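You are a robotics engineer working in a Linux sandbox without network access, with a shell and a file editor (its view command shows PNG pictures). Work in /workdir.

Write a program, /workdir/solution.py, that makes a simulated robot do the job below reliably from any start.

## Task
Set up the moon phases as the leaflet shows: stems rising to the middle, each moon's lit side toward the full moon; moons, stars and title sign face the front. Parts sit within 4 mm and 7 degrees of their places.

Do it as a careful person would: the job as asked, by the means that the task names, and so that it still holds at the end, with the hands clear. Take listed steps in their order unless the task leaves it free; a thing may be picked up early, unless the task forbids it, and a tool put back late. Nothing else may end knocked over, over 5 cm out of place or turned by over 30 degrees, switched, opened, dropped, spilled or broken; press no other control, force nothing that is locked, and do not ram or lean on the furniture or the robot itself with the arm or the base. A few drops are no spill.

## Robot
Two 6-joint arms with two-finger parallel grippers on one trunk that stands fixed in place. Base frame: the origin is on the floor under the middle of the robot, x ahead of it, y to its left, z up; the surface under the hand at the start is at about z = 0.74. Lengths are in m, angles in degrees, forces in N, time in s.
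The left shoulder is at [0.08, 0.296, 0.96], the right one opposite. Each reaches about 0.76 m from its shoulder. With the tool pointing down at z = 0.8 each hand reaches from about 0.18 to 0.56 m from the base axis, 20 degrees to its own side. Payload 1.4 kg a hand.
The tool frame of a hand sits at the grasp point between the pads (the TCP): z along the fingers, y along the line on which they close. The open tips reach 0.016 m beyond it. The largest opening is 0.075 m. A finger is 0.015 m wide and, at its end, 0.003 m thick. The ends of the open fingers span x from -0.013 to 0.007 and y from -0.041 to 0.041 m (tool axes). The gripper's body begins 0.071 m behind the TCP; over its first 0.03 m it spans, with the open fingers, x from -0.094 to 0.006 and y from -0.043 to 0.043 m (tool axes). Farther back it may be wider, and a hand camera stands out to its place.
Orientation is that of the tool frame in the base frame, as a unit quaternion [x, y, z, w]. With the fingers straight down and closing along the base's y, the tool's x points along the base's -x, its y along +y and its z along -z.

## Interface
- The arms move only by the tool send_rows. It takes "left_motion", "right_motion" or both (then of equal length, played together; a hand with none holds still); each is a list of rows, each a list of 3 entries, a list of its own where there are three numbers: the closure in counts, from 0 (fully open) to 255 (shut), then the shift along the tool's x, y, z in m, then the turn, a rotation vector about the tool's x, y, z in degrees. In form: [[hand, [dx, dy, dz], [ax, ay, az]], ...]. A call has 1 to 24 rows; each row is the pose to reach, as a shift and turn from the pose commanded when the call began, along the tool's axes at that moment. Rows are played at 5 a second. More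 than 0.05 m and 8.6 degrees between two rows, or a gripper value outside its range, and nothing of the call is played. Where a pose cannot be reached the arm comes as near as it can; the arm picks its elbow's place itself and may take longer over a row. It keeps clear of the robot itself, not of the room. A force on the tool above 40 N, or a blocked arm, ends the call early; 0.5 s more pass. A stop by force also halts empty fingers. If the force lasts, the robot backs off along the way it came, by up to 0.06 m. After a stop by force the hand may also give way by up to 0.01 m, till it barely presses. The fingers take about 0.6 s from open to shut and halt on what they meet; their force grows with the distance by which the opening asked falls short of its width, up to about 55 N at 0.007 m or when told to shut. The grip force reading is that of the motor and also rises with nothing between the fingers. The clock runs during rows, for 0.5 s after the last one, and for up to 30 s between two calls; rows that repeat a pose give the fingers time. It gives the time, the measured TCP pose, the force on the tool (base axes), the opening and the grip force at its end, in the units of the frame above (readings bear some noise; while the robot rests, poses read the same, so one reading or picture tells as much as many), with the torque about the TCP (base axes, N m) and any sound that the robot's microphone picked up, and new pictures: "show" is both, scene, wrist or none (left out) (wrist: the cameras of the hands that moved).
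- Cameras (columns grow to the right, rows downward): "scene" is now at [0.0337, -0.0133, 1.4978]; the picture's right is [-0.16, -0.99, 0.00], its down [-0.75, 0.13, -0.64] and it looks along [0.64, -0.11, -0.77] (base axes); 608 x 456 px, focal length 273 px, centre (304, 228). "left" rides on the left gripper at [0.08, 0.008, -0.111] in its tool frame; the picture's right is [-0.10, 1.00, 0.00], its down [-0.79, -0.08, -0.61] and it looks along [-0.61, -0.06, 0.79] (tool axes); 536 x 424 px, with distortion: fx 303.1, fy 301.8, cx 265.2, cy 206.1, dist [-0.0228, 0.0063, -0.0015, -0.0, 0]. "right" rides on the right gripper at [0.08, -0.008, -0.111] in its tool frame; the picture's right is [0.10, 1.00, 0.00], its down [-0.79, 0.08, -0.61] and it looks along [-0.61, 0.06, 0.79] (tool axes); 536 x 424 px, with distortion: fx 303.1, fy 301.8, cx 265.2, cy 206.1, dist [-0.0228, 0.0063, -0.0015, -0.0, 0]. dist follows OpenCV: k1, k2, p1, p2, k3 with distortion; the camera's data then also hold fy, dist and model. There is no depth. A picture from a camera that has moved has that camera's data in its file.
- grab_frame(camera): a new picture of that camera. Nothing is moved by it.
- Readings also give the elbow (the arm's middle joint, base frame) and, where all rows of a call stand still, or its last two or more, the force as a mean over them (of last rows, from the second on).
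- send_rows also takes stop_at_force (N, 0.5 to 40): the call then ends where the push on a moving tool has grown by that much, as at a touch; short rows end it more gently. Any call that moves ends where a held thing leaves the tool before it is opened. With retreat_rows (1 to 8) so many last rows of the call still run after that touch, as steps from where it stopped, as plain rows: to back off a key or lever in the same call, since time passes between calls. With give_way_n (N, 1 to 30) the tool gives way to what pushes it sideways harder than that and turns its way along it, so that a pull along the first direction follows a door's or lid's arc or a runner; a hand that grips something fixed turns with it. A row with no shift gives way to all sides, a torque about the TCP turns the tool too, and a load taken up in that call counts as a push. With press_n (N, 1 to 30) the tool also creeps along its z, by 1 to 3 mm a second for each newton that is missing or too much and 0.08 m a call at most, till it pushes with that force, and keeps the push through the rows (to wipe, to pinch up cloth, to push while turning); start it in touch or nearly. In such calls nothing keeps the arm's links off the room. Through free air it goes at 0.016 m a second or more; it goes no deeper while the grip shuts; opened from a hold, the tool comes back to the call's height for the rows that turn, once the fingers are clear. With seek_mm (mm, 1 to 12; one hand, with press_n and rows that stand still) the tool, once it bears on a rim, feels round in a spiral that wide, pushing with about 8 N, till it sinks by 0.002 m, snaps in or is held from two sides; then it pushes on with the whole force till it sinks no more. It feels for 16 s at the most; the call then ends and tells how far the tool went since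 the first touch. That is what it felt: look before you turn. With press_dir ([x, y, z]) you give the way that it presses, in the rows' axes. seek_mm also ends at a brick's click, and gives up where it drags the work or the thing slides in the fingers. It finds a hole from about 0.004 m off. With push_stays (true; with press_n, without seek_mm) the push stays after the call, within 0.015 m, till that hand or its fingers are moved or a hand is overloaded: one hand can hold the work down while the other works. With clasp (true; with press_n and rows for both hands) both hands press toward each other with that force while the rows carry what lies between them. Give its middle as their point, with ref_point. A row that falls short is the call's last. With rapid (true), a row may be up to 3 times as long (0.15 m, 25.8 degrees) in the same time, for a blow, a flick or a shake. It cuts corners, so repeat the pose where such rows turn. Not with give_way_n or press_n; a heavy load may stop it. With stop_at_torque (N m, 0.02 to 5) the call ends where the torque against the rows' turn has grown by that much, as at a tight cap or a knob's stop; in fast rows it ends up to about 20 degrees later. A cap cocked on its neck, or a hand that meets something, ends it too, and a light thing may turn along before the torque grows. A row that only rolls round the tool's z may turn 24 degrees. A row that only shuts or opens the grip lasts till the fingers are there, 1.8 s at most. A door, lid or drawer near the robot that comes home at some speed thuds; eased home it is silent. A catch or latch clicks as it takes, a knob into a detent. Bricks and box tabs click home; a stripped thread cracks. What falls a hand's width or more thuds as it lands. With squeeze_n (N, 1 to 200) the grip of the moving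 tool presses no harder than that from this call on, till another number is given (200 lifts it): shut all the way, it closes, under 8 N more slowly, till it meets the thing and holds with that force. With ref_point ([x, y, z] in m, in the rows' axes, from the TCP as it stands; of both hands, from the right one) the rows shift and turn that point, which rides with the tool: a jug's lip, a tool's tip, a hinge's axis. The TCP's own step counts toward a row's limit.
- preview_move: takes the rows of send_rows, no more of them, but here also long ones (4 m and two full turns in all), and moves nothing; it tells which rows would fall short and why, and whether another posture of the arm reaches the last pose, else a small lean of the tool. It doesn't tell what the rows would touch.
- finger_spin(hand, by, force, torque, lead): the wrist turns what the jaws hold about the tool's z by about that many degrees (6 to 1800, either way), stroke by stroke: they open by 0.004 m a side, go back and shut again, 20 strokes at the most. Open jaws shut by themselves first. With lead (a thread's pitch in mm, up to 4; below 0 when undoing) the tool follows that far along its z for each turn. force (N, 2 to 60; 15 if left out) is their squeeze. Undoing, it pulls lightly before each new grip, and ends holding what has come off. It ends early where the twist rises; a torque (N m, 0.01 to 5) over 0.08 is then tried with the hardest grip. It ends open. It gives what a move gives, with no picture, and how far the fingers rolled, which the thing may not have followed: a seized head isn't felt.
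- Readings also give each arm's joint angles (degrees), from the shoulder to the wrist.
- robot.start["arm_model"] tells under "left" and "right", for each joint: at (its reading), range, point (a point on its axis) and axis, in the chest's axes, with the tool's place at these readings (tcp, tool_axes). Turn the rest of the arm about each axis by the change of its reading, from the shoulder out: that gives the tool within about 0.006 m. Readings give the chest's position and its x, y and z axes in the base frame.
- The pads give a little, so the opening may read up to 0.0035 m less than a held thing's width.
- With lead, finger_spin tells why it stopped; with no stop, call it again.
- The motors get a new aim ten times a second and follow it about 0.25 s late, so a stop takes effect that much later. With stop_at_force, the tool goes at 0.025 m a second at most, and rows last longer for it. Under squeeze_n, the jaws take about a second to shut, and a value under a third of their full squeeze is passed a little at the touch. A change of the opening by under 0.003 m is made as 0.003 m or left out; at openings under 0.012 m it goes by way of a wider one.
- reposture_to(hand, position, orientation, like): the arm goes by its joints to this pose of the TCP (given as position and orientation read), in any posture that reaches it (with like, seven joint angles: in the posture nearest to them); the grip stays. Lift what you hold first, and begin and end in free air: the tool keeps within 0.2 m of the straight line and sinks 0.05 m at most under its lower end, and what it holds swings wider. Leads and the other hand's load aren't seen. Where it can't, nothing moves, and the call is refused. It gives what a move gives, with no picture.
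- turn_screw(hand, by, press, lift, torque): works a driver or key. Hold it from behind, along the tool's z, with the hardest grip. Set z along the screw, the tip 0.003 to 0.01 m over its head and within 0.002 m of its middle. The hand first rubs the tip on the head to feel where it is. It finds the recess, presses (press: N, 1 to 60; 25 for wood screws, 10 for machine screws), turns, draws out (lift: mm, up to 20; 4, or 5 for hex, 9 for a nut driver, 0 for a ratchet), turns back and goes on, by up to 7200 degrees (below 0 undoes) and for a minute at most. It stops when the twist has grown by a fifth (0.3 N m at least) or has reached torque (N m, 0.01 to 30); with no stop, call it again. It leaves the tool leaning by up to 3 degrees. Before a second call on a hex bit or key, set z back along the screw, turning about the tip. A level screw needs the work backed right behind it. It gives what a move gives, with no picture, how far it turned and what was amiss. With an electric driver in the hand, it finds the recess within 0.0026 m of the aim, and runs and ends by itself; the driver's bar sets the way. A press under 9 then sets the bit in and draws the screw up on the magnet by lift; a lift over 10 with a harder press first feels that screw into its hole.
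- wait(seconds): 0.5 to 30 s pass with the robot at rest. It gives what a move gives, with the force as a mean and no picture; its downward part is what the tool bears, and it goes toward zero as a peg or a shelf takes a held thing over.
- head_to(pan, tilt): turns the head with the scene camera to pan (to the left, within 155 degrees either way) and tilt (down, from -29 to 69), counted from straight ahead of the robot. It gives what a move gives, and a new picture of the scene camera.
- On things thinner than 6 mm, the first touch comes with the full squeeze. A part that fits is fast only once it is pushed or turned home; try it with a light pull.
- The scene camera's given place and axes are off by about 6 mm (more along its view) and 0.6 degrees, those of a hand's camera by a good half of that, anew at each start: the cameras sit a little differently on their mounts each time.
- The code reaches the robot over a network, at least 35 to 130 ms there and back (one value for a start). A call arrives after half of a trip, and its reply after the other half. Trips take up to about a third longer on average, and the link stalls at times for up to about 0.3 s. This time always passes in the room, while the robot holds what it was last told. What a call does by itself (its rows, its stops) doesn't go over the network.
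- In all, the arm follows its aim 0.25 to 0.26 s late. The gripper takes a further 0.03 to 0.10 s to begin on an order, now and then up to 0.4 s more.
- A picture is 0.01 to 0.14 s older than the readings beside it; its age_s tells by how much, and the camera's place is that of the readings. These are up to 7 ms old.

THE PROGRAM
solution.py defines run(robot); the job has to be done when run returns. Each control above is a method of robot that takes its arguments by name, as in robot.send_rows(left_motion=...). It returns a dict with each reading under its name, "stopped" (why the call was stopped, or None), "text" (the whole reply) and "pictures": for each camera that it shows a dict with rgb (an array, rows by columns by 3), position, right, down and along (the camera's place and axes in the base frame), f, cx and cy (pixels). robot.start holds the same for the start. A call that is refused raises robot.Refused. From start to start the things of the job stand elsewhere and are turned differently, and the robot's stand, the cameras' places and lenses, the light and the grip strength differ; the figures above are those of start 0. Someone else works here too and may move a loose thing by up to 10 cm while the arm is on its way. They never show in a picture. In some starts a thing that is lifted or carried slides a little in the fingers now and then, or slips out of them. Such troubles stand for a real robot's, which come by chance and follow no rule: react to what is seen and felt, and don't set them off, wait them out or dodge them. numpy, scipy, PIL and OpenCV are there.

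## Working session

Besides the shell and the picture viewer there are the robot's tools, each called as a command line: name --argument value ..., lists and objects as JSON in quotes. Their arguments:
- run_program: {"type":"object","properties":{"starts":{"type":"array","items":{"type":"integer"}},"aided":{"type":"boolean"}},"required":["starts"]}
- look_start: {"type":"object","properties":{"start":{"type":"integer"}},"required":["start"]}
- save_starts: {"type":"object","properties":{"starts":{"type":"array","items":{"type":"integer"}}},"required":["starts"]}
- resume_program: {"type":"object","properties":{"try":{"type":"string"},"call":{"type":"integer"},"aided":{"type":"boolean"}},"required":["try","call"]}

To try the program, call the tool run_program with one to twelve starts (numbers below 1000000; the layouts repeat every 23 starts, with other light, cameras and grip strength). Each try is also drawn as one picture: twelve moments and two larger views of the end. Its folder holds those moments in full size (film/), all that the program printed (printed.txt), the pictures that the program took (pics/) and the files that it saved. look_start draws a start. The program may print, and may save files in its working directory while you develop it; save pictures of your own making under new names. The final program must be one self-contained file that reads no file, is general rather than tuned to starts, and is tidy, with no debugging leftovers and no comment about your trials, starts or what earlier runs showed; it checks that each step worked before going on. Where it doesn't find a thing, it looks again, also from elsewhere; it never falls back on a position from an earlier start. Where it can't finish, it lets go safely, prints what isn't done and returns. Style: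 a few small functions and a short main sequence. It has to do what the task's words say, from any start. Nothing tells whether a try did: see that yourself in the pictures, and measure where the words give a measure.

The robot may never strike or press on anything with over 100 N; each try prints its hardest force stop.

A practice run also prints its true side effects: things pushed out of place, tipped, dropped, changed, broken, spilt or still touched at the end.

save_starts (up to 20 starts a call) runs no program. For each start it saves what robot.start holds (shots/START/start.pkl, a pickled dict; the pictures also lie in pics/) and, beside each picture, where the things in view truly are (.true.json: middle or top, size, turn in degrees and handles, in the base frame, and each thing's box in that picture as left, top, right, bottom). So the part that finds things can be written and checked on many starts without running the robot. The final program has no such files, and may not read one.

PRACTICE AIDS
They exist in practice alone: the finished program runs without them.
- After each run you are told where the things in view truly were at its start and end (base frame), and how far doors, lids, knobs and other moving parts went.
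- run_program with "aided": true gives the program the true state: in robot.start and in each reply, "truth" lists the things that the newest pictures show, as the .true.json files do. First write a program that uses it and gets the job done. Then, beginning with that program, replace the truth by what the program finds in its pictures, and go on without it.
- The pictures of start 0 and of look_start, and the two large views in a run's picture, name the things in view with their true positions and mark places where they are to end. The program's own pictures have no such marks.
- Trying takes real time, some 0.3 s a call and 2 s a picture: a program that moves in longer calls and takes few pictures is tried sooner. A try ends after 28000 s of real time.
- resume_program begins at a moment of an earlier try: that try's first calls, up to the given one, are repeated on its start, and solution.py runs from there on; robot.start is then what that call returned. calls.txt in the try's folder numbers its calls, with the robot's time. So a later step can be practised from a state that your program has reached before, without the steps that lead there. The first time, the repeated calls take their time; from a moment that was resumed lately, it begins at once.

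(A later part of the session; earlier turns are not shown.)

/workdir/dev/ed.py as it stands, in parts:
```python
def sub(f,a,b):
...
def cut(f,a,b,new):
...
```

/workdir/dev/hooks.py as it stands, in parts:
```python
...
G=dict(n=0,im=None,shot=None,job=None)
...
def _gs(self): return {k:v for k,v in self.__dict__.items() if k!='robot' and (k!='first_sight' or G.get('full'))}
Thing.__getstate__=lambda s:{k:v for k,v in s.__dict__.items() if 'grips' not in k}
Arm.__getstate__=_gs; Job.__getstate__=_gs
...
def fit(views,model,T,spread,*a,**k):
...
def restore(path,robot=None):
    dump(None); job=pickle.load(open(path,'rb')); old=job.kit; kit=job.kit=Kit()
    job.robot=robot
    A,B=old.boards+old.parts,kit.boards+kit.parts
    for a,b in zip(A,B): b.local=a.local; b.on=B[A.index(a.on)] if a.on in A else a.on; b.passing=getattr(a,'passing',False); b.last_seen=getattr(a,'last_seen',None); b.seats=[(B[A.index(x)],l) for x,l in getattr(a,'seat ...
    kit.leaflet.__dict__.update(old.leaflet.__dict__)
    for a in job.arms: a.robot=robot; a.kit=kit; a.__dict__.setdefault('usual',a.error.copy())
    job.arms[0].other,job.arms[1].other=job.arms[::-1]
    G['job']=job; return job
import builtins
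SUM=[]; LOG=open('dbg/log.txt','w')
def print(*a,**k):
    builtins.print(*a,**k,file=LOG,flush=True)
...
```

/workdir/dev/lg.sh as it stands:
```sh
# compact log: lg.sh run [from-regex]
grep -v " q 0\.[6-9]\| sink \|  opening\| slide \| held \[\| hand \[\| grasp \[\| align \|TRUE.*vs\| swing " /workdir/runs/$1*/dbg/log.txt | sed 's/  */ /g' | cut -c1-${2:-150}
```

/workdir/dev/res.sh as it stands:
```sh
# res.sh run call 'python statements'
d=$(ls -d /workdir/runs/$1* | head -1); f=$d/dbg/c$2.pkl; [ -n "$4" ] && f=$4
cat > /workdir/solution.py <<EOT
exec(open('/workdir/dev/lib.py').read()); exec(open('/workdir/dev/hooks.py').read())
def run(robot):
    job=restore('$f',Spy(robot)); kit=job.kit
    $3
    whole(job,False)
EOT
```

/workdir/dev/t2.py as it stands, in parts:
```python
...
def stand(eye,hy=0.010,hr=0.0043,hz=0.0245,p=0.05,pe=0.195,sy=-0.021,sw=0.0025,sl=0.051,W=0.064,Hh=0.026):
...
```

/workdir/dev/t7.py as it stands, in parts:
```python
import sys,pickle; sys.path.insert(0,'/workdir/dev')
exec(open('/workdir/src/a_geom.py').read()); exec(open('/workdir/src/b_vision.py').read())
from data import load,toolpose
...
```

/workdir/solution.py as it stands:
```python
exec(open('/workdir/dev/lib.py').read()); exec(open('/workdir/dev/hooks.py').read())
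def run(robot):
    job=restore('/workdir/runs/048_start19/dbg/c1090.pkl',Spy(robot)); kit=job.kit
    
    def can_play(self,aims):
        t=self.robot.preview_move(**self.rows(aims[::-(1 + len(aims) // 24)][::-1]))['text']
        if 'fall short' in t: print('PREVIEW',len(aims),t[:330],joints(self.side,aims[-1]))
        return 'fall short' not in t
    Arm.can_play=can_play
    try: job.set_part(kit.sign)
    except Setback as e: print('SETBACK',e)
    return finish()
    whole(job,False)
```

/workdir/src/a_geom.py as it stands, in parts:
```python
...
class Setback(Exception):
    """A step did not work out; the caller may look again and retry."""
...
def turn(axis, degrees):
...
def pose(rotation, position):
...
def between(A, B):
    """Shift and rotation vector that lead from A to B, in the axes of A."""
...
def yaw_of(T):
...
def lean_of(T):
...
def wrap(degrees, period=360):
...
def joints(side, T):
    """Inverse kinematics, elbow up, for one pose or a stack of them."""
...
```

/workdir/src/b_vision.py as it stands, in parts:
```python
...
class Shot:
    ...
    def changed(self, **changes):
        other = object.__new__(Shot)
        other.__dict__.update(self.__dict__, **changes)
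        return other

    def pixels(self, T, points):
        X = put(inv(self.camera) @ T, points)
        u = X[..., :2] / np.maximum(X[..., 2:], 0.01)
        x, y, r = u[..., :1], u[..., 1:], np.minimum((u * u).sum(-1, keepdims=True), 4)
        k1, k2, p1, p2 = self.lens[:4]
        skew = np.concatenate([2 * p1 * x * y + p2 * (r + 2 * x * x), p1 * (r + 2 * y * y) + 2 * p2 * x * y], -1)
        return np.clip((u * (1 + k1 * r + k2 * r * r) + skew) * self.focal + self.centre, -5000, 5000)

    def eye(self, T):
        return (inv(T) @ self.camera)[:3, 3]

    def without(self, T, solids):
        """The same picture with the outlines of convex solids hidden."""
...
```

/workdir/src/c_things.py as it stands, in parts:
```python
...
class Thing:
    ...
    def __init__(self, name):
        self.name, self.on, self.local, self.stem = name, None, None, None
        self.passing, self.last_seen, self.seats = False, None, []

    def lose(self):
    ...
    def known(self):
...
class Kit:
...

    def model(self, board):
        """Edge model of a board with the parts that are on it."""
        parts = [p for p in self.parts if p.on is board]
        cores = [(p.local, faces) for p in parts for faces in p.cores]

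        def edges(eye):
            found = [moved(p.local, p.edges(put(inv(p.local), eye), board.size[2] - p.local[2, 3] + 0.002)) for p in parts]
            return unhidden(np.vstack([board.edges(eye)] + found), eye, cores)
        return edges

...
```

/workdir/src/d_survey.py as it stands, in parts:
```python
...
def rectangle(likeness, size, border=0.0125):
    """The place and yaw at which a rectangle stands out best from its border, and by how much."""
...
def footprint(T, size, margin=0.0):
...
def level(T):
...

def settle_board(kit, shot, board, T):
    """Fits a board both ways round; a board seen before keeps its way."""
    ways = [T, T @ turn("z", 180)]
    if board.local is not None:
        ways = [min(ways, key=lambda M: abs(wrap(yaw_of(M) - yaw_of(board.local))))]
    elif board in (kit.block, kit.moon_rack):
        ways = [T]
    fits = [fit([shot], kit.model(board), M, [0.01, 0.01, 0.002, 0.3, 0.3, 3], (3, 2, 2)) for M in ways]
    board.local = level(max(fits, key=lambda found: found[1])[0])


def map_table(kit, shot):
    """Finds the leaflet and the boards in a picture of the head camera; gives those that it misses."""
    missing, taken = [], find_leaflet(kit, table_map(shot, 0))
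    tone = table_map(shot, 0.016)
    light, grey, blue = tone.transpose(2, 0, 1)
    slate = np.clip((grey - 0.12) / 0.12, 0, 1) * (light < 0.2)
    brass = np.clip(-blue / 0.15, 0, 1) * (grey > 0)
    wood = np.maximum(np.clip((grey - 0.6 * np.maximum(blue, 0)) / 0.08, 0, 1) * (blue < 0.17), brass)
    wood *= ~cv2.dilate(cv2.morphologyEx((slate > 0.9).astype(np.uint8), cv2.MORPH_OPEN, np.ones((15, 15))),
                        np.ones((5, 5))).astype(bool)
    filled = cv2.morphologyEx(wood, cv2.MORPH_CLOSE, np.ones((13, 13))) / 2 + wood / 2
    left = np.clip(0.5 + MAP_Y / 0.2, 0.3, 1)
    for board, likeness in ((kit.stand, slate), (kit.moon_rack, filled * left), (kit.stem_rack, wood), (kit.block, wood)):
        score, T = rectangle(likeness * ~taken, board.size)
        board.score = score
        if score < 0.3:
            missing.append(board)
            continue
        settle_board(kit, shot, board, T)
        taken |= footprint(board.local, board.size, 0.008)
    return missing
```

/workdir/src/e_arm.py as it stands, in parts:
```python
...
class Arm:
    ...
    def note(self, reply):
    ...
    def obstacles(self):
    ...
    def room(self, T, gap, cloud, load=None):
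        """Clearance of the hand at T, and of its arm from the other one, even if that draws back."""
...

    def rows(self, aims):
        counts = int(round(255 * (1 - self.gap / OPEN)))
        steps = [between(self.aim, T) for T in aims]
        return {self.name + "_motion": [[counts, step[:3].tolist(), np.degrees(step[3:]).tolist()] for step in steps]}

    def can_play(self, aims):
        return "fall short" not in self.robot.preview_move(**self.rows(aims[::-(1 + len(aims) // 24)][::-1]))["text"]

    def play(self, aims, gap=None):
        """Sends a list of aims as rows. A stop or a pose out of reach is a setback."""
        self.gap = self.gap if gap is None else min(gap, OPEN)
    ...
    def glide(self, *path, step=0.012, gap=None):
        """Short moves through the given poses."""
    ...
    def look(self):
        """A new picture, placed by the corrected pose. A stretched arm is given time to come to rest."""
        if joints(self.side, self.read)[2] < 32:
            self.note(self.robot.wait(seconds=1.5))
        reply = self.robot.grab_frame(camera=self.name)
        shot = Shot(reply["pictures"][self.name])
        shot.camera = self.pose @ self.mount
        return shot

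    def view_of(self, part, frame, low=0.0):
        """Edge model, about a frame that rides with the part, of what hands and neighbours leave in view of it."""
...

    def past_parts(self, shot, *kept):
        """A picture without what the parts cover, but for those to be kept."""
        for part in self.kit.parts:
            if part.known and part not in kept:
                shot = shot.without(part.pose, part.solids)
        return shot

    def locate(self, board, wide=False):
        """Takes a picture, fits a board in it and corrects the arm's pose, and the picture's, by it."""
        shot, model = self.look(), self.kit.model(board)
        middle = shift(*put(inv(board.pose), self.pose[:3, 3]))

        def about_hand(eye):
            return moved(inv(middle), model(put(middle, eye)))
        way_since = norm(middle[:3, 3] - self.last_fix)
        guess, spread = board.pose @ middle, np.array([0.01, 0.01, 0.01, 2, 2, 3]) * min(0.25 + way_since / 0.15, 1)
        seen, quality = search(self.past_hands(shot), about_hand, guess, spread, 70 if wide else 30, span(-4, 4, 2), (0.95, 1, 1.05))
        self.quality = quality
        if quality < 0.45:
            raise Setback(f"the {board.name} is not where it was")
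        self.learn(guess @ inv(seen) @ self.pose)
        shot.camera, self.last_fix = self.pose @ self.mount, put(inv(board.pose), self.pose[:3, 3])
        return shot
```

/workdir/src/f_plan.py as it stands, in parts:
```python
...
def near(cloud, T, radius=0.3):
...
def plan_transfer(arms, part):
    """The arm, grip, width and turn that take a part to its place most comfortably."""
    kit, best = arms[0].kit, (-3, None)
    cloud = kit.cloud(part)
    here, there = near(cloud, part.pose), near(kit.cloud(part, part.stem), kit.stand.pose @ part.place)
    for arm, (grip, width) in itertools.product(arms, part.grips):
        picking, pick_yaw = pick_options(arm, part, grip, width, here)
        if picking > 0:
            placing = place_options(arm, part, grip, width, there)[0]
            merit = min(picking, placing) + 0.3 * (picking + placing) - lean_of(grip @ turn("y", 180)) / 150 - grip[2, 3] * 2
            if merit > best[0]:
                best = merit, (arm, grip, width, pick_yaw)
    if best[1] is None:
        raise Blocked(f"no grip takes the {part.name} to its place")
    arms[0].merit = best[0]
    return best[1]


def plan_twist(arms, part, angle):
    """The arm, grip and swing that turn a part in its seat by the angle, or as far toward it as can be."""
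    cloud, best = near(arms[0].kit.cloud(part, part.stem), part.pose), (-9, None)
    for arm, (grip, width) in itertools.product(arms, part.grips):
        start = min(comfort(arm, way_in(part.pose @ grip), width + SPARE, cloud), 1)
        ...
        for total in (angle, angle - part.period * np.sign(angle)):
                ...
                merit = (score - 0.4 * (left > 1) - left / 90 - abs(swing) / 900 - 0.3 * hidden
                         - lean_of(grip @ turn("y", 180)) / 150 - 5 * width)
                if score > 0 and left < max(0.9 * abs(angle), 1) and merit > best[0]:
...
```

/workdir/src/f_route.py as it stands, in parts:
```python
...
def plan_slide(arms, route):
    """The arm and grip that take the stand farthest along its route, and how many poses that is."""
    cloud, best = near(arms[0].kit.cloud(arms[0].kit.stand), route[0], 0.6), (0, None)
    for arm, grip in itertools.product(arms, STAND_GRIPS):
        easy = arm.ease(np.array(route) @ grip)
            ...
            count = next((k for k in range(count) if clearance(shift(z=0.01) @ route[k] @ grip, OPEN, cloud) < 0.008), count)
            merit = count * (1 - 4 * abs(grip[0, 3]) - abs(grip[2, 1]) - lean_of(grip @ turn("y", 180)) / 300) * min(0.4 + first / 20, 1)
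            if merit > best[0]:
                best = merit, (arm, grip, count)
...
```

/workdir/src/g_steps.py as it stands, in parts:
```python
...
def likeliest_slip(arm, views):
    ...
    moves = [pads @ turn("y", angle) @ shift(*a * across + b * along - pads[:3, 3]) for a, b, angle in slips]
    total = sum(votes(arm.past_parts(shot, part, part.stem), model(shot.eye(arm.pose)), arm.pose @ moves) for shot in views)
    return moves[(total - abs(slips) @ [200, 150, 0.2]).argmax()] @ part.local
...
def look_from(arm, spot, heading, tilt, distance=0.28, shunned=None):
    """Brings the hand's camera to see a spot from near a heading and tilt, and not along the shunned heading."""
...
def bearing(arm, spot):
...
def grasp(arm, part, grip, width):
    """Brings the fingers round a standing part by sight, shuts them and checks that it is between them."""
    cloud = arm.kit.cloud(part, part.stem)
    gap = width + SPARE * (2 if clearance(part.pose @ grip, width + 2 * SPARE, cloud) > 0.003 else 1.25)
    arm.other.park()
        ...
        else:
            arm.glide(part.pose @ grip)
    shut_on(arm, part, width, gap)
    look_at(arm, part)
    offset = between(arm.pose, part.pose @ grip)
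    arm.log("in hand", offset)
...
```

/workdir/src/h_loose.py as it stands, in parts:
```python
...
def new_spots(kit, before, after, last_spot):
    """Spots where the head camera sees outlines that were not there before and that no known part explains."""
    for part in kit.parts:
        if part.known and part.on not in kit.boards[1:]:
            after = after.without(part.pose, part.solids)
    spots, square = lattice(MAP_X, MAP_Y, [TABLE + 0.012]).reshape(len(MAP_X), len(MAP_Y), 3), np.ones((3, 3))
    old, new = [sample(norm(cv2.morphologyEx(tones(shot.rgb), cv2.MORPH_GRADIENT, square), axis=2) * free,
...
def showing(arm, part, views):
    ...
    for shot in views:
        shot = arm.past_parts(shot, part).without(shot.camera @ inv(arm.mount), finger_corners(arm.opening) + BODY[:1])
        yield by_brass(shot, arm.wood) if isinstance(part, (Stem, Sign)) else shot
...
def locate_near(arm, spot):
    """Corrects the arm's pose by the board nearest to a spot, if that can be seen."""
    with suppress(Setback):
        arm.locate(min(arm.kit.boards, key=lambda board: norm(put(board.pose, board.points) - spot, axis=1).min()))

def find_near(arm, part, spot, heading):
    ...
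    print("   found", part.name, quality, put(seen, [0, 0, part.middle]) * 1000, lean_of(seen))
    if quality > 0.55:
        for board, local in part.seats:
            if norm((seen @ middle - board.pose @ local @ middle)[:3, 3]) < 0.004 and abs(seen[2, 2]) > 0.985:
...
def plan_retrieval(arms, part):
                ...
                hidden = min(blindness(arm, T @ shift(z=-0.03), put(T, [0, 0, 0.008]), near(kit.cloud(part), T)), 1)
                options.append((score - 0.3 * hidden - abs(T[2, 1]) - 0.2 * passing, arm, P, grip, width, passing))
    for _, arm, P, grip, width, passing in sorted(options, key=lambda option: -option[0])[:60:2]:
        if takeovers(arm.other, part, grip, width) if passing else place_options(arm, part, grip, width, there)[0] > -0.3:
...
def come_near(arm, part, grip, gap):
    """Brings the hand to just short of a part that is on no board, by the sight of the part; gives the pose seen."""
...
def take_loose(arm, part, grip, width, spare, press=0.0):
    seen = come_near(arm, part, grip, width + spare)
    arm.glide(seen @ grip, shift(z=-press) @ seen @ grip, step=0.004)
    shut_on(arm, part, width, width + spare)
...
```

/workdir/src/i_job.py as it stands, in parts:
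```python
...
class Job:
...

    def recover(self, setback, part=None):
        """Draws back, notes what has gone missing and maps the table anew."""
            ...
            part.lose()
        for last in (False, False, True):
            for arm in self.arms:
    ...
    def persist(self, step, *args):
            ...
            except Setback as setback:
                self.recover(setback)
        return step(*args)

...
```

```bash
cd /workdir && cat > /tmp/e.py <<'E'
exec(open('/workdir/dev/ed.py').read())
cut('e_arm.py','    def rows(self, aims):','    def can_play','''    def rows(self, aims):
        """The aims as rows; their turns go on steadily past a half turn."""
        rows, last = [], np.zeros(3)
        for step in (between(self.aim, T) for T in aims):
            angle = np.degrees(step[3:])
            last = min(angle, angle * (1 - 360 / (norm(angle) + 1e-9)), key=lambda way: norm(way - last))
            rows.append([int(round(255 * (1 - self.gap / OPEN))), step[:3].tolist(), last.tolist()])
        return {self.name + "_motion": rows}

''')
cut('d_survey.py','def settle_board','def map_table','''def settle_board(kit, shot, board, T):
    """Fits a board both ways round; a board seen before keeps its way, and its place unless the new one fits better."""
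    ways = [T, T @ turn("z", 180)]
    if board.known:
        ways = [board.local, min(ways, key=lambda M: abs(wrap(yaw_of(M) - yaw_of(board.local))))]
    elif board in (kit.block, kit.moon_rack):
        ways = [T]
    shot = shot.past(part for part in kit.parts if part.on is not board)
    fits = [fit([shot], kit.model(board), M, [0.01, 0.01, 0.002, 0.3, 0.3, 3], (3, 2, 2)) for M in ways]
    board.local = level(max(fits, key=lambda found: found[1])[0])


''')
cut('d_survey.py','        score, T = rectangle(likeness * ~taken','    return missing','''        if not (board.known and kit.emptied(board)):
            score, T = rectangle(likeness * ~taken * (footprint(board.local, board.size, 0.14) if board.known else 1), board.size)
            board.score = score
            if score < 0.3:
                missing.append(board)
                continue
            settle_board(kit, shot, board, T)
        taken |= footprint(board.local, board.size, 0.008)
''')
sub('b_vision.py','''        return other


def sample''','''        return other

    def past(self, parts):
        """The same picture without what those of the parts cover whose places are known."""
        shot = self
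        for part in parts:
            if part.known:
                shot = shot.without(part.pose, part.solids)
        return shot


def sample''')
cut('e_arm.py','    def past_parts(','    def locate(','')
sub('c_things.py','''    def model(self, board):''','''    def but(self, *parts):
        return [part for part in self.parts if part not in parts]

    def emptied(self, board):
        return board is not self.stand and self.moons[0].seats and not any(part.on is board for part in self.parts)

    def model(self, board):''')
sub('g_steps.py','arm.past_parts(shot, part, part.stem)','shot.past(arm.kit.but(part, part.stem))')
sub('h_loose.py','arm.past_parts(shot, part)','shot.past(arm.kit.but(part))')
sub('h_loose.py','''    for part in kit.parts:
        if part.known and part.on not in kit.boards[1:]:
            after = after.without(part.pose, part.solids)
''','''    after = after.past(part for part in kit.parts if part.on not in kit.boards[1:])
''')
sub('h_loose.py','arm.locate(min(arm.kit.boards, key','arm.locate(min(arm.kit.boards[:3], key')
sub('h_loose.py','Corrects the arm\'s pose by the board nearest','Corrects the arm\'s pose by the large board nearest')
sub('i_job.py','''                return shot
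        raise Setback("cannot find the " + " and the ".join(board.name for board in missing))
''','''                break
        if not all(board.known for board in missing):
            raise Setback("cannot find the " + " and the ".join(board.name for board in missing))
        return shot
''')
E
python /tmp/e.py; grep -n "past_parts" src/*.py dev/hooks.py; cat src/d_tmoons.py
```

```text
# ---------------------------------------------------------------- telling the moons apart

def board_tone(shot, board):
    pixels = shot.pixels(board.pose, board.points)[:, None]
    return np.median(tones(sample(shot.rgb, pixels))[sample(shot.free, pixels) > 0], 0)


def colour_maps(shot, wood):
    """How much each pixel looks like navy (-1 to 1) and like brass (0 to 1), judged against a board's tone."""
    tone = tones(shot.rgb) - wood
    blue = tone[..., 1] + tone[..., 2]
    navy, brass = np.clip((blue - tone[..., 0] / 4 - 0.32) / 0.08, -1, 1), np.clip((-blue - 0.3) / 0.2, 0, 1)
    return np.dstack([navy, brass]).astype(np.float32) * shot.free[..., None]


def moon_skin():
    """Evenly spread points on a moon's rim and faces: position, normal, and x in parts of the half chord."""
    outward = arc(np.zeros(3), 1, np.arange(-20, 201, 10), v=(0, 0, 1))[:, :3]
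    rim = [np.c_[Moon.radius * outward + [0, y, 0], outward, -np.ones(len(outward)) * 2] for y in (-0.0015, 0.0015)]
    disc = lattice(span(-0.0195, 0.0195, 0.003), [0], span(-0.018, 0.018, 0.004))
    disc = disc[norm(disc, axis=1) < 0.0205]
    chord = disc[:, 0] / np.sqrt(Moon.radius ** 2 - disc[:, 2] ** 2)
    faces = [np.c_[disc + [0, 0.004 * s, 0], np.tile([0, s, 0], (len(disc), 1)), chord] for s in (1, -1)]
    return np.vstack(rim + faces) + [0, 0, Moon.middle, 0, 0, 0, 0]


SKIN = moon_skin()


def navy_votes(views, maps, spots, yaw, skin, others=()):
    """For moons at the spots, how much navy the pictures show at each point of the skin."""
    votes, turned = 0, moved(turn("z", yaw), skin[:, :6])
    points = spots[:, None] + turned[:, :3]
    for shot, image in zip(views, maps):
        sight = shot.camera[:3, 3] - points
        weight = np.clip((sight * turned[:, 3:]).sum(2) / norm(sight, axis=2), 0, 1)
        weight *= in_sight(points.mean(0), shot.camera[:3, 3], others)
        votes += weight * sample(image[..., 0], shot.pixels(np.eye(4), points))
    return votes


def moon_spots(views, maps, spots, count):
    """The poses, among the spots and all yaws, at which rims and sockets of standing moons are seen best."""
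    socket = spots[:, None] + lattice([0], [0], (0.001, 0.005, 0.009))
    brass = sum(sample(image[..., 1], shot.pixels(np.eye(4), socket)).mean(1) for shot, image in zip(views, maps))
    likely = np.argsort(-brass)[:1200]
    spots, yaws, rim = spots[likely], np.arange(0, 180, 12), SKIN[SKIN[:, 6] < -1][::2]
    scores = np.array([4 * navy_votes(views, maps, spots, yaw, rim).mean(1) + brass[likely] for yaw in yaws])
    found = []
    for _ in range(count):
        k, i = np.unravel_index(scores.argmax(), scores.shape)
        found.append(upright(*spots[i], yaws[k]))
        scores[:, norm(spots - spots[i], axis=1) < 0.024] = -9
    return found


def phase_fits(views, maps, T, others, moons):
    """For each of the moons, the pose near T in which its dark part explains the most navy, and how much."""
    spots, yaws = T[:3, 3] + lattice(*[span(-0.006, 0.006, 0.002)] * 2, [0]), np.arange(0, 360, 10)
    votes = np.array([navy_votes(views, maps, spots, yaw, SKIN, others) for yaw in yaws])
    fits = []
    for moon in moons:
        scores = votes @ (SKIN[:, 6] < moon.terminator)
        k, i = np.unravel_index(scores.argmax(), scores.shape)
        fits.append((scores[k, i], upright(*spots[i], yaws[k])))
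    return fits


def lit_side_wrong(moon, views, maps):
    """Whether a moon's dark part is clearly seen on the side where its lit part is believed to be."""
    dark = (SKIN[:, 6] < moon.terminator) & (SKIN[:, 6] > -2)
    believed, turned = [navy_votes(views, maps, moon.pose[None, :3, 3], yaw_of(moon.pose) + half, SKIN)[0] @ dark for half in (0, 180)]
    print("   lit", moon.name, believed, turned)
    return turned > believed + 10


def name_moons(kit, moons, views):
    """Finds the moons that stand on their rack and tells each one's phase and lit side."""
    rack = kit.moon_rack
    maps = [colour_maps(shot, board_tone(shot, rack)) for shot in views]
    spots = put(rack.pose, lattice(span(-0.075, 0.075, 0.0025), span(-0.11, 0.11, 0.0025), rack.size[2:]))
    poses = moon_spots(views, maps, spots, len(moons))
    cores = [(T, moons[0].cores[0]) for T in poses]
    fits = [phase_fits(views, maps, T, cores[:j] + cores[j + 1:], moons) for j, T in enumerate(poses)]
    merit = np.array([[score - abs(wrap(yaw_of(T) - yaw_of(kit.stand.pose @ moon.place))) / 1000
                       for moon, (score, T) in zip(moons, row)] for row in fits])
    for j, i in zip(*linear_sum_assignment(-merit)):
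        moon, T = moons[i], fits[j][i][1]
        others = [(inv(T) @ M, faces) for M, faces in cores[:j] + cores[j + 1:]]
        seen, _ = fit(views, lambda eye: unhidden(moon.edges(eye), eye, others), T,
                      [0.003, 0.003, 0.001, 0.3, 0.3, 8], (5, 3, 2, 2))
        moon.on, moon.local = rack, inv(rack.pose) @ upright(*seen[:2, 3], T[2, 3], yaw_of(seen))
```

```bash
cd /workdir && cat > /tmp/e.py <<'E'
exec(open('/workdir/dev/ed.py').read())
sub('c_things.py','''        return board is not self.stand and self.moons[0].seats and not any(part.on is board for part in self.parts)
''','''        """Whether all the parts that began on a board have left it."""
        own = [part for part in self.parts if part.seats and part.seats[0][0] is board]
        return bool(own) and all(part.on is not board for part in own)
''')
sub('d_survey.py','if not (board.known and kit.emptied(board)):','if not kit.emptied(board):')
sub('c_things.py','''        self.passing, self.last_seen, self.seats = False, None, []
''','''        self.passing, self.last_seen, self.seats, self.tried, self.failed = False, None, [], [], []

    def misgiving(self, arm, grip):
        """A penalty for a grip like one that has failed on this thing."""
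        return 0.3 * sum(other is arm and norm(between(grip, used) * [100, 100, 100, 4, 4, 4]) < 1 for other, used in self.failed)
''')
sub('g_steps.py','''    cloud = arm.kit.cloud(part, part.stem)
    gap = width''','''    cloud, part.tried = arm.kit.cloud(part, part.stem), [(arm, grip)]
    gap = width''')
sub('g_steps.py','''            arm.glide(part.pose @ grip)
    shut_on''','''            arm.glide(part.pose @ grip)
    if norm(between(arm.pose, part.pose @ grip)[:3]) > 0.008:
        raise Setback(f"the {arm.name} hand does not get to the {part.name}")
    shut_on''')
sub('h_loose.py','''    seen = come_near(arm, part, grip, width + spare)
''','''    part.tried = [(arm, grip)]
    seen = come_near(arm, part, grip, width + spare)
''')
sub('f_plan.py','''            merit = min(picking, placing) + 0.3 * (picking + placing) - lean_of(grip @ turn("y", 180)) / 150 - grip[2, 3] * 2
''','''            merit = (min(picking, placing) + 0.3 * (picking + placing) - lean_of(grip @ turn("y", 180)) / 150
                     - grip[2, 3] * 2 - part.misgiving(arm, grip))
''')
sub('f_plan.py','''/ 150 - 5 * width)''','''/ 150 - 5 * width - part.misgiving(arm, grip))''')
sub('f_route.py','''            merit = count * (1 - 4 * abs(grip[0, 3]) - abs(grip[2, 1]) - lean_of(grip @ turn("y", 180)) / 300) * min(0.4 + first / 20, 1)
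''','''            merit = (count * (1 - 4 * abs(grip[0, 3]) - abs(grip[2, 1]) - lean_of(grip @ turn("y", 180)) / 300)
                     * min(0.4 + first / 20, 1) / (1 + 3 * stand.misgiving(arm, grip)))
''')
sub('f_route.py','''    cloud, best = near(arms[0].kit.cloud(arms[0].kit.stand), route[0], 0.6), (0, None)
''','''    stand = arms[0].kit.stand
    cloud, best = near(arms[0].kit.cloud(stand), route[0], 0.6), (0, None)
''')
sub('h_loose.py','''                options.append((score - 0.3 * hidden - abs(T[2, 1]) - 0.2 * passing, arm, P, grip, width, passing))
''','''                merit = score - 0.3 * hidden - abs(T[2, 1]) - 0.2 * passing - part.misgiving(arm, grip) / 2
                options.append((merit, arm, P, grip, width, passing))
''')
sub('h_loose.py','    if quality > 0.55:\n','    if quality > (0.45 if heading else 0.55):\n')
cut('i_job.py','    def recover(self','        for last in (False','''    def recover(self, setback, thing):
        """Draws back, notes what has failed or gone missing and maps the table anew."""
        print("SETBACK", setback)
        thing.failed, thing.tried = thing.failed + thing.tried, []
        if isinstance(setback, Missing) and setback.part is thing and thing.on not in self.arms and thing in self.kit.parts:
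            thing.lose()
''')
sub('i_job.py','''                self.recover(setback)
''','''                self.recover(setback, self.kit.stand)
''')
s=open('/workdir/dev/hooks.py').read()
s=s.replace("if 'grips' not in k}","if 'grips' not in k and k not in('tried','failed')}").replace("a.__dict__.setdefault('usual',a.error.copy())","a.__dict__.setdefault('usual',a.error.copy()); a.__dict__.setdefault('last_fix',np.zeros(3))")
open('/workdir/dev/hooks.py','w').write(s)
E
python /tmp/e.py; python dev/build.py /tmp/out.py
bash dev/res.sh 048_start19 1347 "kit.block.local=pickle.load(open('/workdir/runs/048_start19/dbg/c1313.pkl','rb')).kit.block.local; job.set_part=lambda p:_set_part(job,p)"
```

```text
unused in slot_in {'attempt'}
unused in edges {'low'}
undefined set() unused names set()
unused attrs set()
2085 lines; longest 135
```

resume_program --try "048_start19" --call 1347 --aided true

```text
start 19: the program crashed; ended at 1535 s after 4 calls; force stops 0; side effects: moon is still touched; moon does not stay where it was left; picture: runs/052_start19/film.png
truly, at the start (base frame, m): slate stand middle [0.425, -0.031, 0.753], turned 15.0 degrees; shortest stem middle [0.423, -0.393, 0.769], turned 88.0 degrees; crescent moon middle [0.41, 0.212, 0.783], turned -100.0 degrees; short stem middle [0.49, -0.34, 0.78], turned 88.0 degrees; half moon middle [0.543, 0.262, 0.783], turned 78.0 degrees; tall stem middle [0.551, -0.452, 0.791], turned 88.0 degrees; gibbous moon middle [0.362, 0.291, 0.783], turned -100.0 degrees; tallest stem middle [0.553, -0.398, 0.802], turned 88.0 degrees; full moon middle [0.481, 0.271, 0.783], turned -100.0 degrees; tall stem middle [0.486, -0.45, 0.791], turned 88.0 degrees; gibbous moon middle [0.467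, 0.193, 0.783], turned 80.0 degrees; short stem middle [0.555, -0.343, 0.78], turned 88.0 degrees; half moon middle [0.349, 0.212, 0.783], turned 80.0 degrees; shortest stem middle [0.425, -0.338, 0.769], turned 88.0 degrees; crescent moon middle [0.423, 0.291, 0.783], turned -100.0 degrees; star pin middle [0.421, -0.448, 0.772], turned -92.0 degrees
truly, at the end (base frame, m): slate stand middle [0.348, -0.065, 0.753], turned -90.0 degrees; shortest stem middle [0.359, -0.215, 0.773], turned 106.0 degrees; crescent moon middle [0.359, -0.213, 0.815], turned 89.0 degrees; short stem middle [0.359, -0.165, 0.784], turned -170.0 degrees; half moon middle [0.358, -0.163, 0.837], turned 90.0 degrees; tall stem middle [0.358, -0.013, 0.795], turned 171.0 degrees; gibbous moon middle [0.358, -0.115, 0.858], turned 90.0 degrees; tallest stem middle [0.358, -0.058, 0.806], turned 149.0 degrees; full moon middle [0.357, -0.046, 0.879], turned -70.0 degrees; tall stem middle [0.358, -0.115, 0.795], turned 104.0 degrees; gibbous moon middle [0.357, -0.008, 0.858], turned -89.0 degrees; short stem middle [0.357, 0.035, 0.784], turned 140.0 degrees; half moon middle [0.357, 0.033, 0.837], turned -89.0 degrees; shortest stem middle [0.357, 0.085, 0.773], turned 141.0 degrees; crescent moon middle [0.357, 0.083, 0.815], turned -89.0 degrees; star pin middle [0.359, -0.26, 0.776], turned -89.0 degrees
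Traceback (most recent call last):
  File "<string>", line 105, in whole
  File "/workdir/src/i_job.py", line 113, in build
    self.set_part(part)
    ~~~~~~~~~~~~~^^^^^^
  File "solution.py", line 4, in <lambda>
    kit.block.local=pickle.load(open('/workdir/runs/048_start19/dbg/c1313.pkl','rb')).kit.block.local; job.set_part=lambda p:_set_part(job,p)
                                                                                                                             ~~~~~~~~~^^^^^^^
  File "/workdir/src/i_job.py", line 91, in set_part
    self.find_part(part)
    ~~~~~~~~~~~~~~^^^^^^
  File "/workdir/src/i_job.py", line 78, in find_part
    find_near(self.arms[int(spot[1] < 0)], part, spot, heading)
    ~~~~~~~~~^^^^^^^^^^^^^^^^^^^^^^^^^^^^^^^^^^^^^^^^^^^^^^^^^^
  File "<string>", line 124, in find_near
  File "/workdir/src/h_loose.py", line 88, in find_near
    locate_near(arm, spot)
    ~~~~~~~~~~~^^^^^^^^^^^
  File "/workdir/src/h_loose.py", line 81, in locate_near
    arm.locate(min(arm.kit.boards[:3], key=lambda board: norm(put(board.pose, board.points) - spot, axis=1).min()))
    ~~~~~~~~~~^^^^^^^^^^^^^^^^^^^^^^^^^^^^^^^^^^^^^^^^^^^^^^^^^^^^^^^^^^^^^^^^^^^^^^^^^^^^^^^^^^^^^^^^^^^^^^^^^^^^^
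  File "<string>", line 47, in locate
  File "/workdir/src/e_arm.py", line 241, in locate
    shot, model = self.look(), self.kit.model(board)
                  ~~~~~~~~~^^
  File "<string>", line 18, in picture
  File "<string>", line 15, in dump
AttributeError: Can't get local object 'run.<locals>.<lambda>'

During handling of the above exception, another exception occurred:

Traceback (most recent call last):
  File "solution.py", line 5, in run
    whole(job,False)
    ~~~~~^^^^^^^^^^^
  File "<string>", line 112, in whole
  File "<string>", line 94, in finish
  File "<string>", line 15, in dump
AttributeError: Can't get local object 'run.<locals>.<lambda>'
```

```bash
cd /workdir && bash dev/lg.sh 052 170 | grep -v "final\|  off \|merits\| lit " | head -60
```

```text
 new spot [ 292.5 -112.5 752. ] 57.070564
 new spot [285. -47.5 752. ] 48.729626
 new spot [460. -97.5 752. ] 32.87668
```

View /workdir/runs/052_start19/film.png

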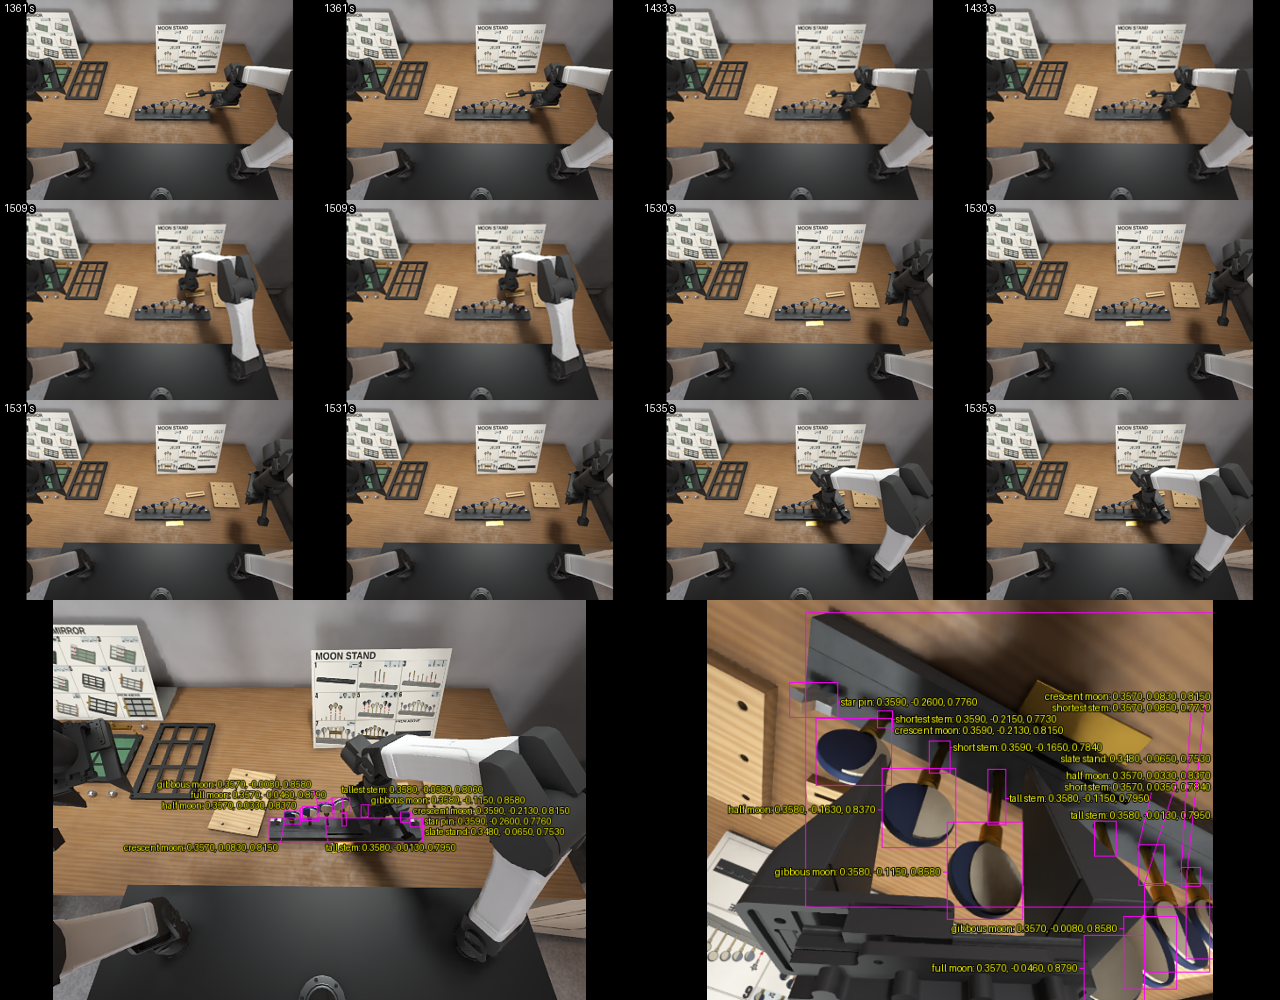

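```bash
cd /workdir && cat > /tmp/t.py <<'E'
exec(open('/workdir/dev/rp.py').read())
j=restore('/workdir/runs/048_start19/dbg/c1347.pkl'); a=j.arms[1]; k=j.kit
print(k.stand.pose[:3,3],yaw_of(k.stand.pose),a.error,a.usual)
spot=np.array([0.2925,-0.1125,0.752])
def travel(*g,gap=None):
    for T in g: print(T[:3,3],joints(-1,T),a.room(T,OPEN,a.obstacles()))
a.travel=travel
look_from(a,spot,bearing(a,spot),0,0.25)
E
python /tmp/t.py; tail -5 runs/052_start19/calls.txt; cat runs/052_start19/pics/*right.json | tail -c 330
```

```text
[ 0.34 -0.07  0.74] -90.27317194671835 [-0.52 -0.08  0.03  0.09 -0.39  0.34 -0.01 -0.01  0.  ] [-0.52 -0.08  0.03  0.09 -0.39  0.34 -0.01 -0.01  0.  ]
[ 0.26 -0.14  0.9 ] [ 37.95   8.92 112.75  58.33   0.     9.06] 0.04302428601624689
[ 0.26 -0.14  0.9 ] [ 38.04   9.09 112.55  58.36  -0.    -0.85] 0.04413455081924954
[ 0.26 -0.13  0.9 ] [ 37.88   8.74 112.97  58.3    0.    19.  ] 0.04302428601624689
[ 0.27 -0.15  0.9 ] [ 38.15   9.24 112.37  58.38  -0.   -10.73] 0.03529182636083341
[ 0.28 -0.12  0.91] [36.55 23.34 95.5  71.07 -1.33  7.55] 0.03090918825110195
[ 0.24 -0.16  0.89] [ 37.85  -5.14 128.62  46.52  -0.18  -1.02] 0.03245685762534889
1347 1529.6 s head_to
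1348 1531.0 s head_to
1349 1531.6 s preview_move
1350 1534.8 s send_rows
1351 1534.9 s grab_frame
{"position": [0.2341, -0.1669, 0.9576], "right": [-0.4405, 0.88, -0.1778], "down": [0.6499, 0.4493, 0.6131], "along": [0.6194, 0.1545, -0.7697], "f": 303.1, "cx": 265.2, "cy": 206.1, "fy": 301.8, "dist": [-0.0228, 0.0063, -0.0015, -0.0, 0], "model": "radial", "age_s": 0.133}
```

```bash
cd /workdir && bash dev/res.sh 048_start19 1347 "kit.block.local=pickle.load(open('/workdir/runs/048_start19/dbg/c1313.pkl','rb')).kit.block.local
    a=job.arms[1]; print('SETBACK start',robot.start.get('right_position'),a.read[:3,3]*1000,a.aim[:3,3]*1000)
    job.survey(); print('SETBACK boards',[(b.pose[:2,3]*1000,round(yaw_of(b.pose))) for b in kit.boards])
    _w=Arm.way_to
    def w(self,goal,gap):
        r=_w(self,goal,gap); print('SETBACK goal',goal[:3,3]*1000,joints(-1,goal),r and r[-1][:3,3]*1000); return r
    Arm.way_to=w
    spot=np.array([0.2925,-0.1125,0.752]); look_from(a,spot,bearing(a,spot),0,0.25); print('SETBACK at',a.read[:3,3]*1000,joints(-1,a.read)); print(G['o']['text'])
    return finish()"
```

```text
(no output)
```

resume_program --try "048_start19" --call 1347

```text
start 19: the program ran to its end; ended at 1535 s after 3 calls; force stops 0; side effects: moon is still touched; picture: runs/053_start19/film.png
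truly, at the start (base frame, m): slate stand middle [0.425, -0.031, 0.753], turned 15.0 degrees; shortest stem middle [0.423, -0.393, 0.769], turned 88.0 degrees; crescent moon middle [0.41, 0.212, 0.783], turned -100.0 degrees; short stem middle [0.49, -0.34, 0.78], turned 88.0 degrees; half moon middle [0.543, 0.262, 0.783], turned 78.0 degrees; tall stem middle [0.551, -0.452, 0.791], turned 88.0 degrees; gibbous moon middle [0.362, 0.291, 0.783], turned -100.0 degrees; tallest stem middle [0.553, -0.398, 0.802], turned 88.0 degrees; full moon middle [0.481, 0.271, 0.783], turned -100.0 degrees; tall stem middle [0.486, -0.45, 0.791], turned 88.0 degrees; gibbous moon middle [0.467, 0.193, 0.783], turned 80.0 degrees; short stem middle [0.555, -0.343, 0.78], turned 88.0 degrees; half moon middle [0.349, 0.212, 0.783], turned 80.0 degrees; shortest stem middle [0.425, -0.338, 0.769], turned 88.0 degrees; crescent moon middle [0.423, 0.291, 0.783], turned -100.0 degrees; star pin middle [0.421, -0.448, 0.772], turned -92.0 degrees
truly, at the end (base frame, m): slate stand middle [0.348, -0.065, 0.753], turned -90.0 degrees; shortest stem middle [0.359, -0.215, 0.773], turned 106.0 degrees; crescent moon middle [0.359, -0.213, 0.815], turned 89.0 degrees; short stem middle [0.359, -0.165, 0.784], turned -170.0 degrees; half moon middle [0.358, -0.163, 0.837], turned 90.0 degrees; tall stem middle [0.358, -0.013, 0.795], turned 171.0 degrees; gibbous moon middle [0.358, -0.115, 0.858], turned 90.0 degrees; tallest stem middle [0.358, -0.058, 0.806], turned 149.0 degrees; full moon middle [0.358, -0.046, 0.879], turned -74.0 degrees; tall stem middle [0.358, -0.115, 0.795], turned 104.0 degrees; gibbous moon middle [0.357, -0.007, 0.858], turned -89.0 degrees; short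 stem middle [0.357, 0.035, 0.784], turned 140.0 degrees; half moon middle [0.357, 0.033, 0.837], turned -89.0 degrees; shortest stem middle [0.357, 0.085, 0.773], turned 141.0 degrees; crescent moon middle [0.357, 0.083, 0.815], turned -89.0 degrees; star pin middle [0.359, -0.26, 0.776], turned -89.0 degrees
[0/0] SETBACK start [0.2952, -0.3467, 1.0019] [ 274.3 -377.6 1074.7] [ 274.21 -378.13 1075.7 ]
[0/1] SETBACK boards [(array([341.64, -67.21]), -90), (array([ 484.04, -404.99]), -92), (array([443.84, 243.58]), -1
[0/2] SETBACK goal [ 258.81 -136.19  903.02] [ 37.95   8.92 112.75  58.33   0.     9.06] [ 264.77 -130.03  902.57]
[0/3] SETBACK at [ 316.2 -147.7  852.1] [ 34.75  21.75 108.98  49.87  10.66  13.16]
```

```bash
cd /workdir && python - <<'E'
s=open('dev/hooks.py').read()
s=s.replace("    job.arms[0].other,job.arms[1].other=job.arms[::-1]\n    G['job']=job","""    job.arms[0].other,job.arms[1].other=job.arms[::-1]
    for a in job.arms if robot and 'left_position' in robot.start else []:
        r=a.read; a.note(robot.start)
        if norm((r-a.read)[:3,3])>0.004: a.aim=a.read@inv(r)@a.aim; print('SETBACK resync',a.name)
    G['job']=job""")
open('dev/hooks.py','w').write(s)
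E
bash dev/res.sh 048_start19 1347 "kit.block.local=pickle.load(open('/workdir/runs/048_start19/dbg/c1313.pkl','rb')).kit.block.local"
```

```text
(no output)
```

resume_program --try "048_start19" --call 1347 --aided true

```text
start 19: the program ran to its end; ended at 3514 s after 1241 calls; force stops 0; side effects: none; picture: runs/054_start19/film.png
truly, at the start (base frame, m): slate stand middle [0.425, -0.031, 0.753], turned 15.0 degrees; shortest stem middle [0.423, -0.393, 0.769], turned 88.0 degrees; crescent moon middle [0.41, 0.212, 0.783], turned -100.0 degrees; short stem middle [0.49, -0.34, 0.78], turned 88.0 degrees; half moon middle [0.543, 0.262, 0.783], turned 78.0 degrees; tall stem middle [0.551, -0.452, 0.791], turned 88.0 degrees; gibbous moon middle [0.362, 0.291, 0.783], turned -100.0 degrees; tallest stem middle [0.553, -0.398, 0.802], turned 88.0 degrees; full moon middle [0.481, 0.271, 0.783], turned -100.0 degrees; tall stem middle [0.486, -0.45, 0.791], turned 88.0 degrees; gibbous moon middle [0.467, 0.193, 0.783], turned 80.0 degrees; short stem middle [0.555, -0.343, 0.78], turned 88.0 degrees; half moon middle [0.349, 0.212, 0.783], turned 80.0 degrees; shortest stem middle [0.425, -0.338, 0.769], turned 88.0 degrees; crescent moon middle [0.423, 0.291, 0.783], turned -100.0 degrees; star pin middle [0.421, -0.448, 0.772], turned -92.0 degrees
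truly, at the end (base frame, m): slate stand middle [0.349, -0.065, 0.753], turned -90.0 degrees; shortest stem middle [0.36, -0.214, 0.773], turned 109.0 degrees; crescent moon middle [0.361, -0.211, 0.815], turned 89.0 degrees; short stem middle [0.359, -0.164, 0.784], turned -170.0 degrees; half moon middle [0.358, -0.162, 0.837], turned 90.0 degrees; tall stem middle [0.358, -0.015, 0.795], turned 172.0 degrees; gibbous moon middle [0.359, -0.11, 0.859], turned 89.0 degrees; tallest stem middle [0.358, -0.065, 0.806], turned 125.0 degrees; full moon middle [0.358, -0.064, 0.88], turned -122.0 degrees; tall stem middle [0.359, -0.113, 0.795], turned 103.0 degrees; gibbous moon middle [0.358, -0.015, 0.858], turned -92.0 degrees; half moon middle [0.358, 0.034, 0.837], turned -87.0 degrees; crescent moon middle [0.357, 0.083, 0.815], turned -90.0 degrees; star pin middle [0.36, -0.26, 0.776], turned -89.0 degrees; star pin middle [0.357, 0.13, 0.776], turned 89.0 degrees; title sign middle [0.298, -0.092, 0.742], turned -90.0 degrees
[172/717] SETBACK the title sign is not where it was
[177/750] SETBACK the full moon is not where it was
[210/871] SETBACK right arm: a pose is out of reach
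[226/940] SETBACK the title sign is not where it was
[236/988] SETBACK the title sign is not where it was
[246/1032] SETBACK the title sign is not where it was
[254/1068] SETBACK the title sign is not where it was
[262/1106] SETBACK the title sign is not where it was
[272/1152] SETBACK the title sign is not where it was
[282/1202] SETBACK the title sign is not where it was
[286/1239] CHECK ['full moon 1.7mm yaw -32 tilt 0', 'gibbous moon 5.0mm yaw -1 tilt 5', 'half moon 3.2mm yaw 0 tilt 5', '
[286/1241] LOST undone ['full moon', 'gibbous moon', 'gibbous moon', 'title sign']
```

```bash
cd /workdir && bash dev/lg.sh 054 170 | grep -v "final\|  off \|merits\| lit " | head -60
```

```text
SETBACK resync right
PART 0 16 title sign
 new spot [ 292.5 -112.5 752. ] 57.71184
 new spot [285. -47.5 752. ] 48.52032
 new spot [460. -97.5 752. ] 32.80371
 found title sign 0.7420345028698216 [292.41 -79.59 742.91] 89.17419216593346
 flat 0.735632183908046
 at rest [292.8 -79.46 742. ] 89.99993117648205
push title sign left [287.17 -15.99 756. ] [ -0. -45. 0.] [-0. 0. -1.]
 tight way left -0.002 clear 0.002 at 3.0 arms 0.203 full moon in travel
 [8] l loose 0.77 3 [-0.3 1.4 1.8 -0.2 0.9 -1.1]
 [9] l loose 0.96 [-0. -0.3 0.8 0. 0.1 0.1]
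 [10] l loose 0.90 [ 0.2 0.2 0.1 0. -0. -0. ]
SETBACK the title sign is not where it was
PART 52 16 title sign
 new spot [ 292.5 -142.5 752. ] 63.939476
 new spot [290. -82.5 752. ] 50.795315
 new spot [460. -97.5 752. ] 31.87526
 found title sign 0.729309623763406 [ 294.3 -114.15 740.24] 90.90089562810851
 flat 0.7600184243822855
 at rest [ 293.3 -114.21 741.82] 90.02959378393898
push title sign right [ 276.86 -177.58 755.81] [11.65 43.47 0. ] [-0. 0. -1.]
 [18] r loose 0.69 3 [-2.3 -1.2 -0.8 0.2 0. 1.2]
 [19] r loose 0.96 [-0. -0.1 0.4 -0. 0.1 -0. ]
 [20] r loose 0.88 [-0.5 0.3 -0.1 -0. -0. 0.1]
TEXT 82 the right forearm leant on something, up to 12 N
TEXT 83 the right forearm leant on something, up to 8 N
SETBACK the title sign is not where it was
PART 96 16 title sign
 new spot [ 292.5 -137.5 752. ] 59.733315
 new spot [287.5 -77.5 752. ] 50.04333
 new spot [ 447.5 -140. 752. ] 26.341637
 found title sign 0.6697498738524402 [ 296.98 -113. 738.11] 85.51258923579041
 flat 0.5610918428061217
 at rest [ 293.74 -115.91 743.59] 94.4874107642096
push title sign left [288.17 -52.44 755.75] [ -0. -45. 0.] [-0. 0. -1.]
 [25] l stand q 0.57 [-7.1 -1.8 -5.9 -1.8 0.3 1. ]
 [28] l loose 0.74 3 [-0.4 -4. 0.6 -1.2 0.8 0.3]
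 [29] l loose 0.87 [-0.5 -0.1 1.7 0. 0.2 0. ]
 [30] l loose 0.92 [ 0.1 0.1 1. 0. 0.1 -0. ]
SETBACK the title sign is not where it was
TEXT 134 right hand out of reach, approached as far as the arm can: row 3 (row 3: joint 4 at its end (1 is at the shoulder); short by 0.011 m and 0.0 degrees)
PART 145 16 title sign
 new spot [ 292.5 -147.5 752. ] 64.14814
 new spot [285. -87.5 752. ] 49.137703
 new spot [ 447.5 -142.5 752. ] 24.493
 found title sign 0.7936976885554766 [ 296.06 -112.16 736.93] 89.22587393785643
 flat 0.6881368264734032
 at rest [ 291.58 -116.54 744.73] 89.22587393785643
 TRUE title sign [ 298. -112. 742.] 90
push title sign left [264.6 -57. 756.02] [ 22.5 -38.97 0. ] [-0. 0. -1.]
 [38] l loose 0.74 3 [ 3.5 -6.2 0.1 1.4 -2.1 2.9]
 [39] l loose 0.86 [ 0.2 0.2 1. -0. 0.2 -0. ]
 [40] l loose 0.76 [-0.5 0.1 0.1 0. 0.2 0. ]
SETBACK the title sign is not where it was
TEXT 186 right hand out of reach, approached as far as the arm can: row 4 (row 4: joint 4 at its end (1 is at the shoulder); short by 0.01 m and 0.0 degrees)
PART 195 16 title sign
 new spot [ 295. -145. 752.] 63.67223
 new spot [297.5 -85. 752. ] 49.85039
 new spot [ 350. -120. 752.] 13.776958
```

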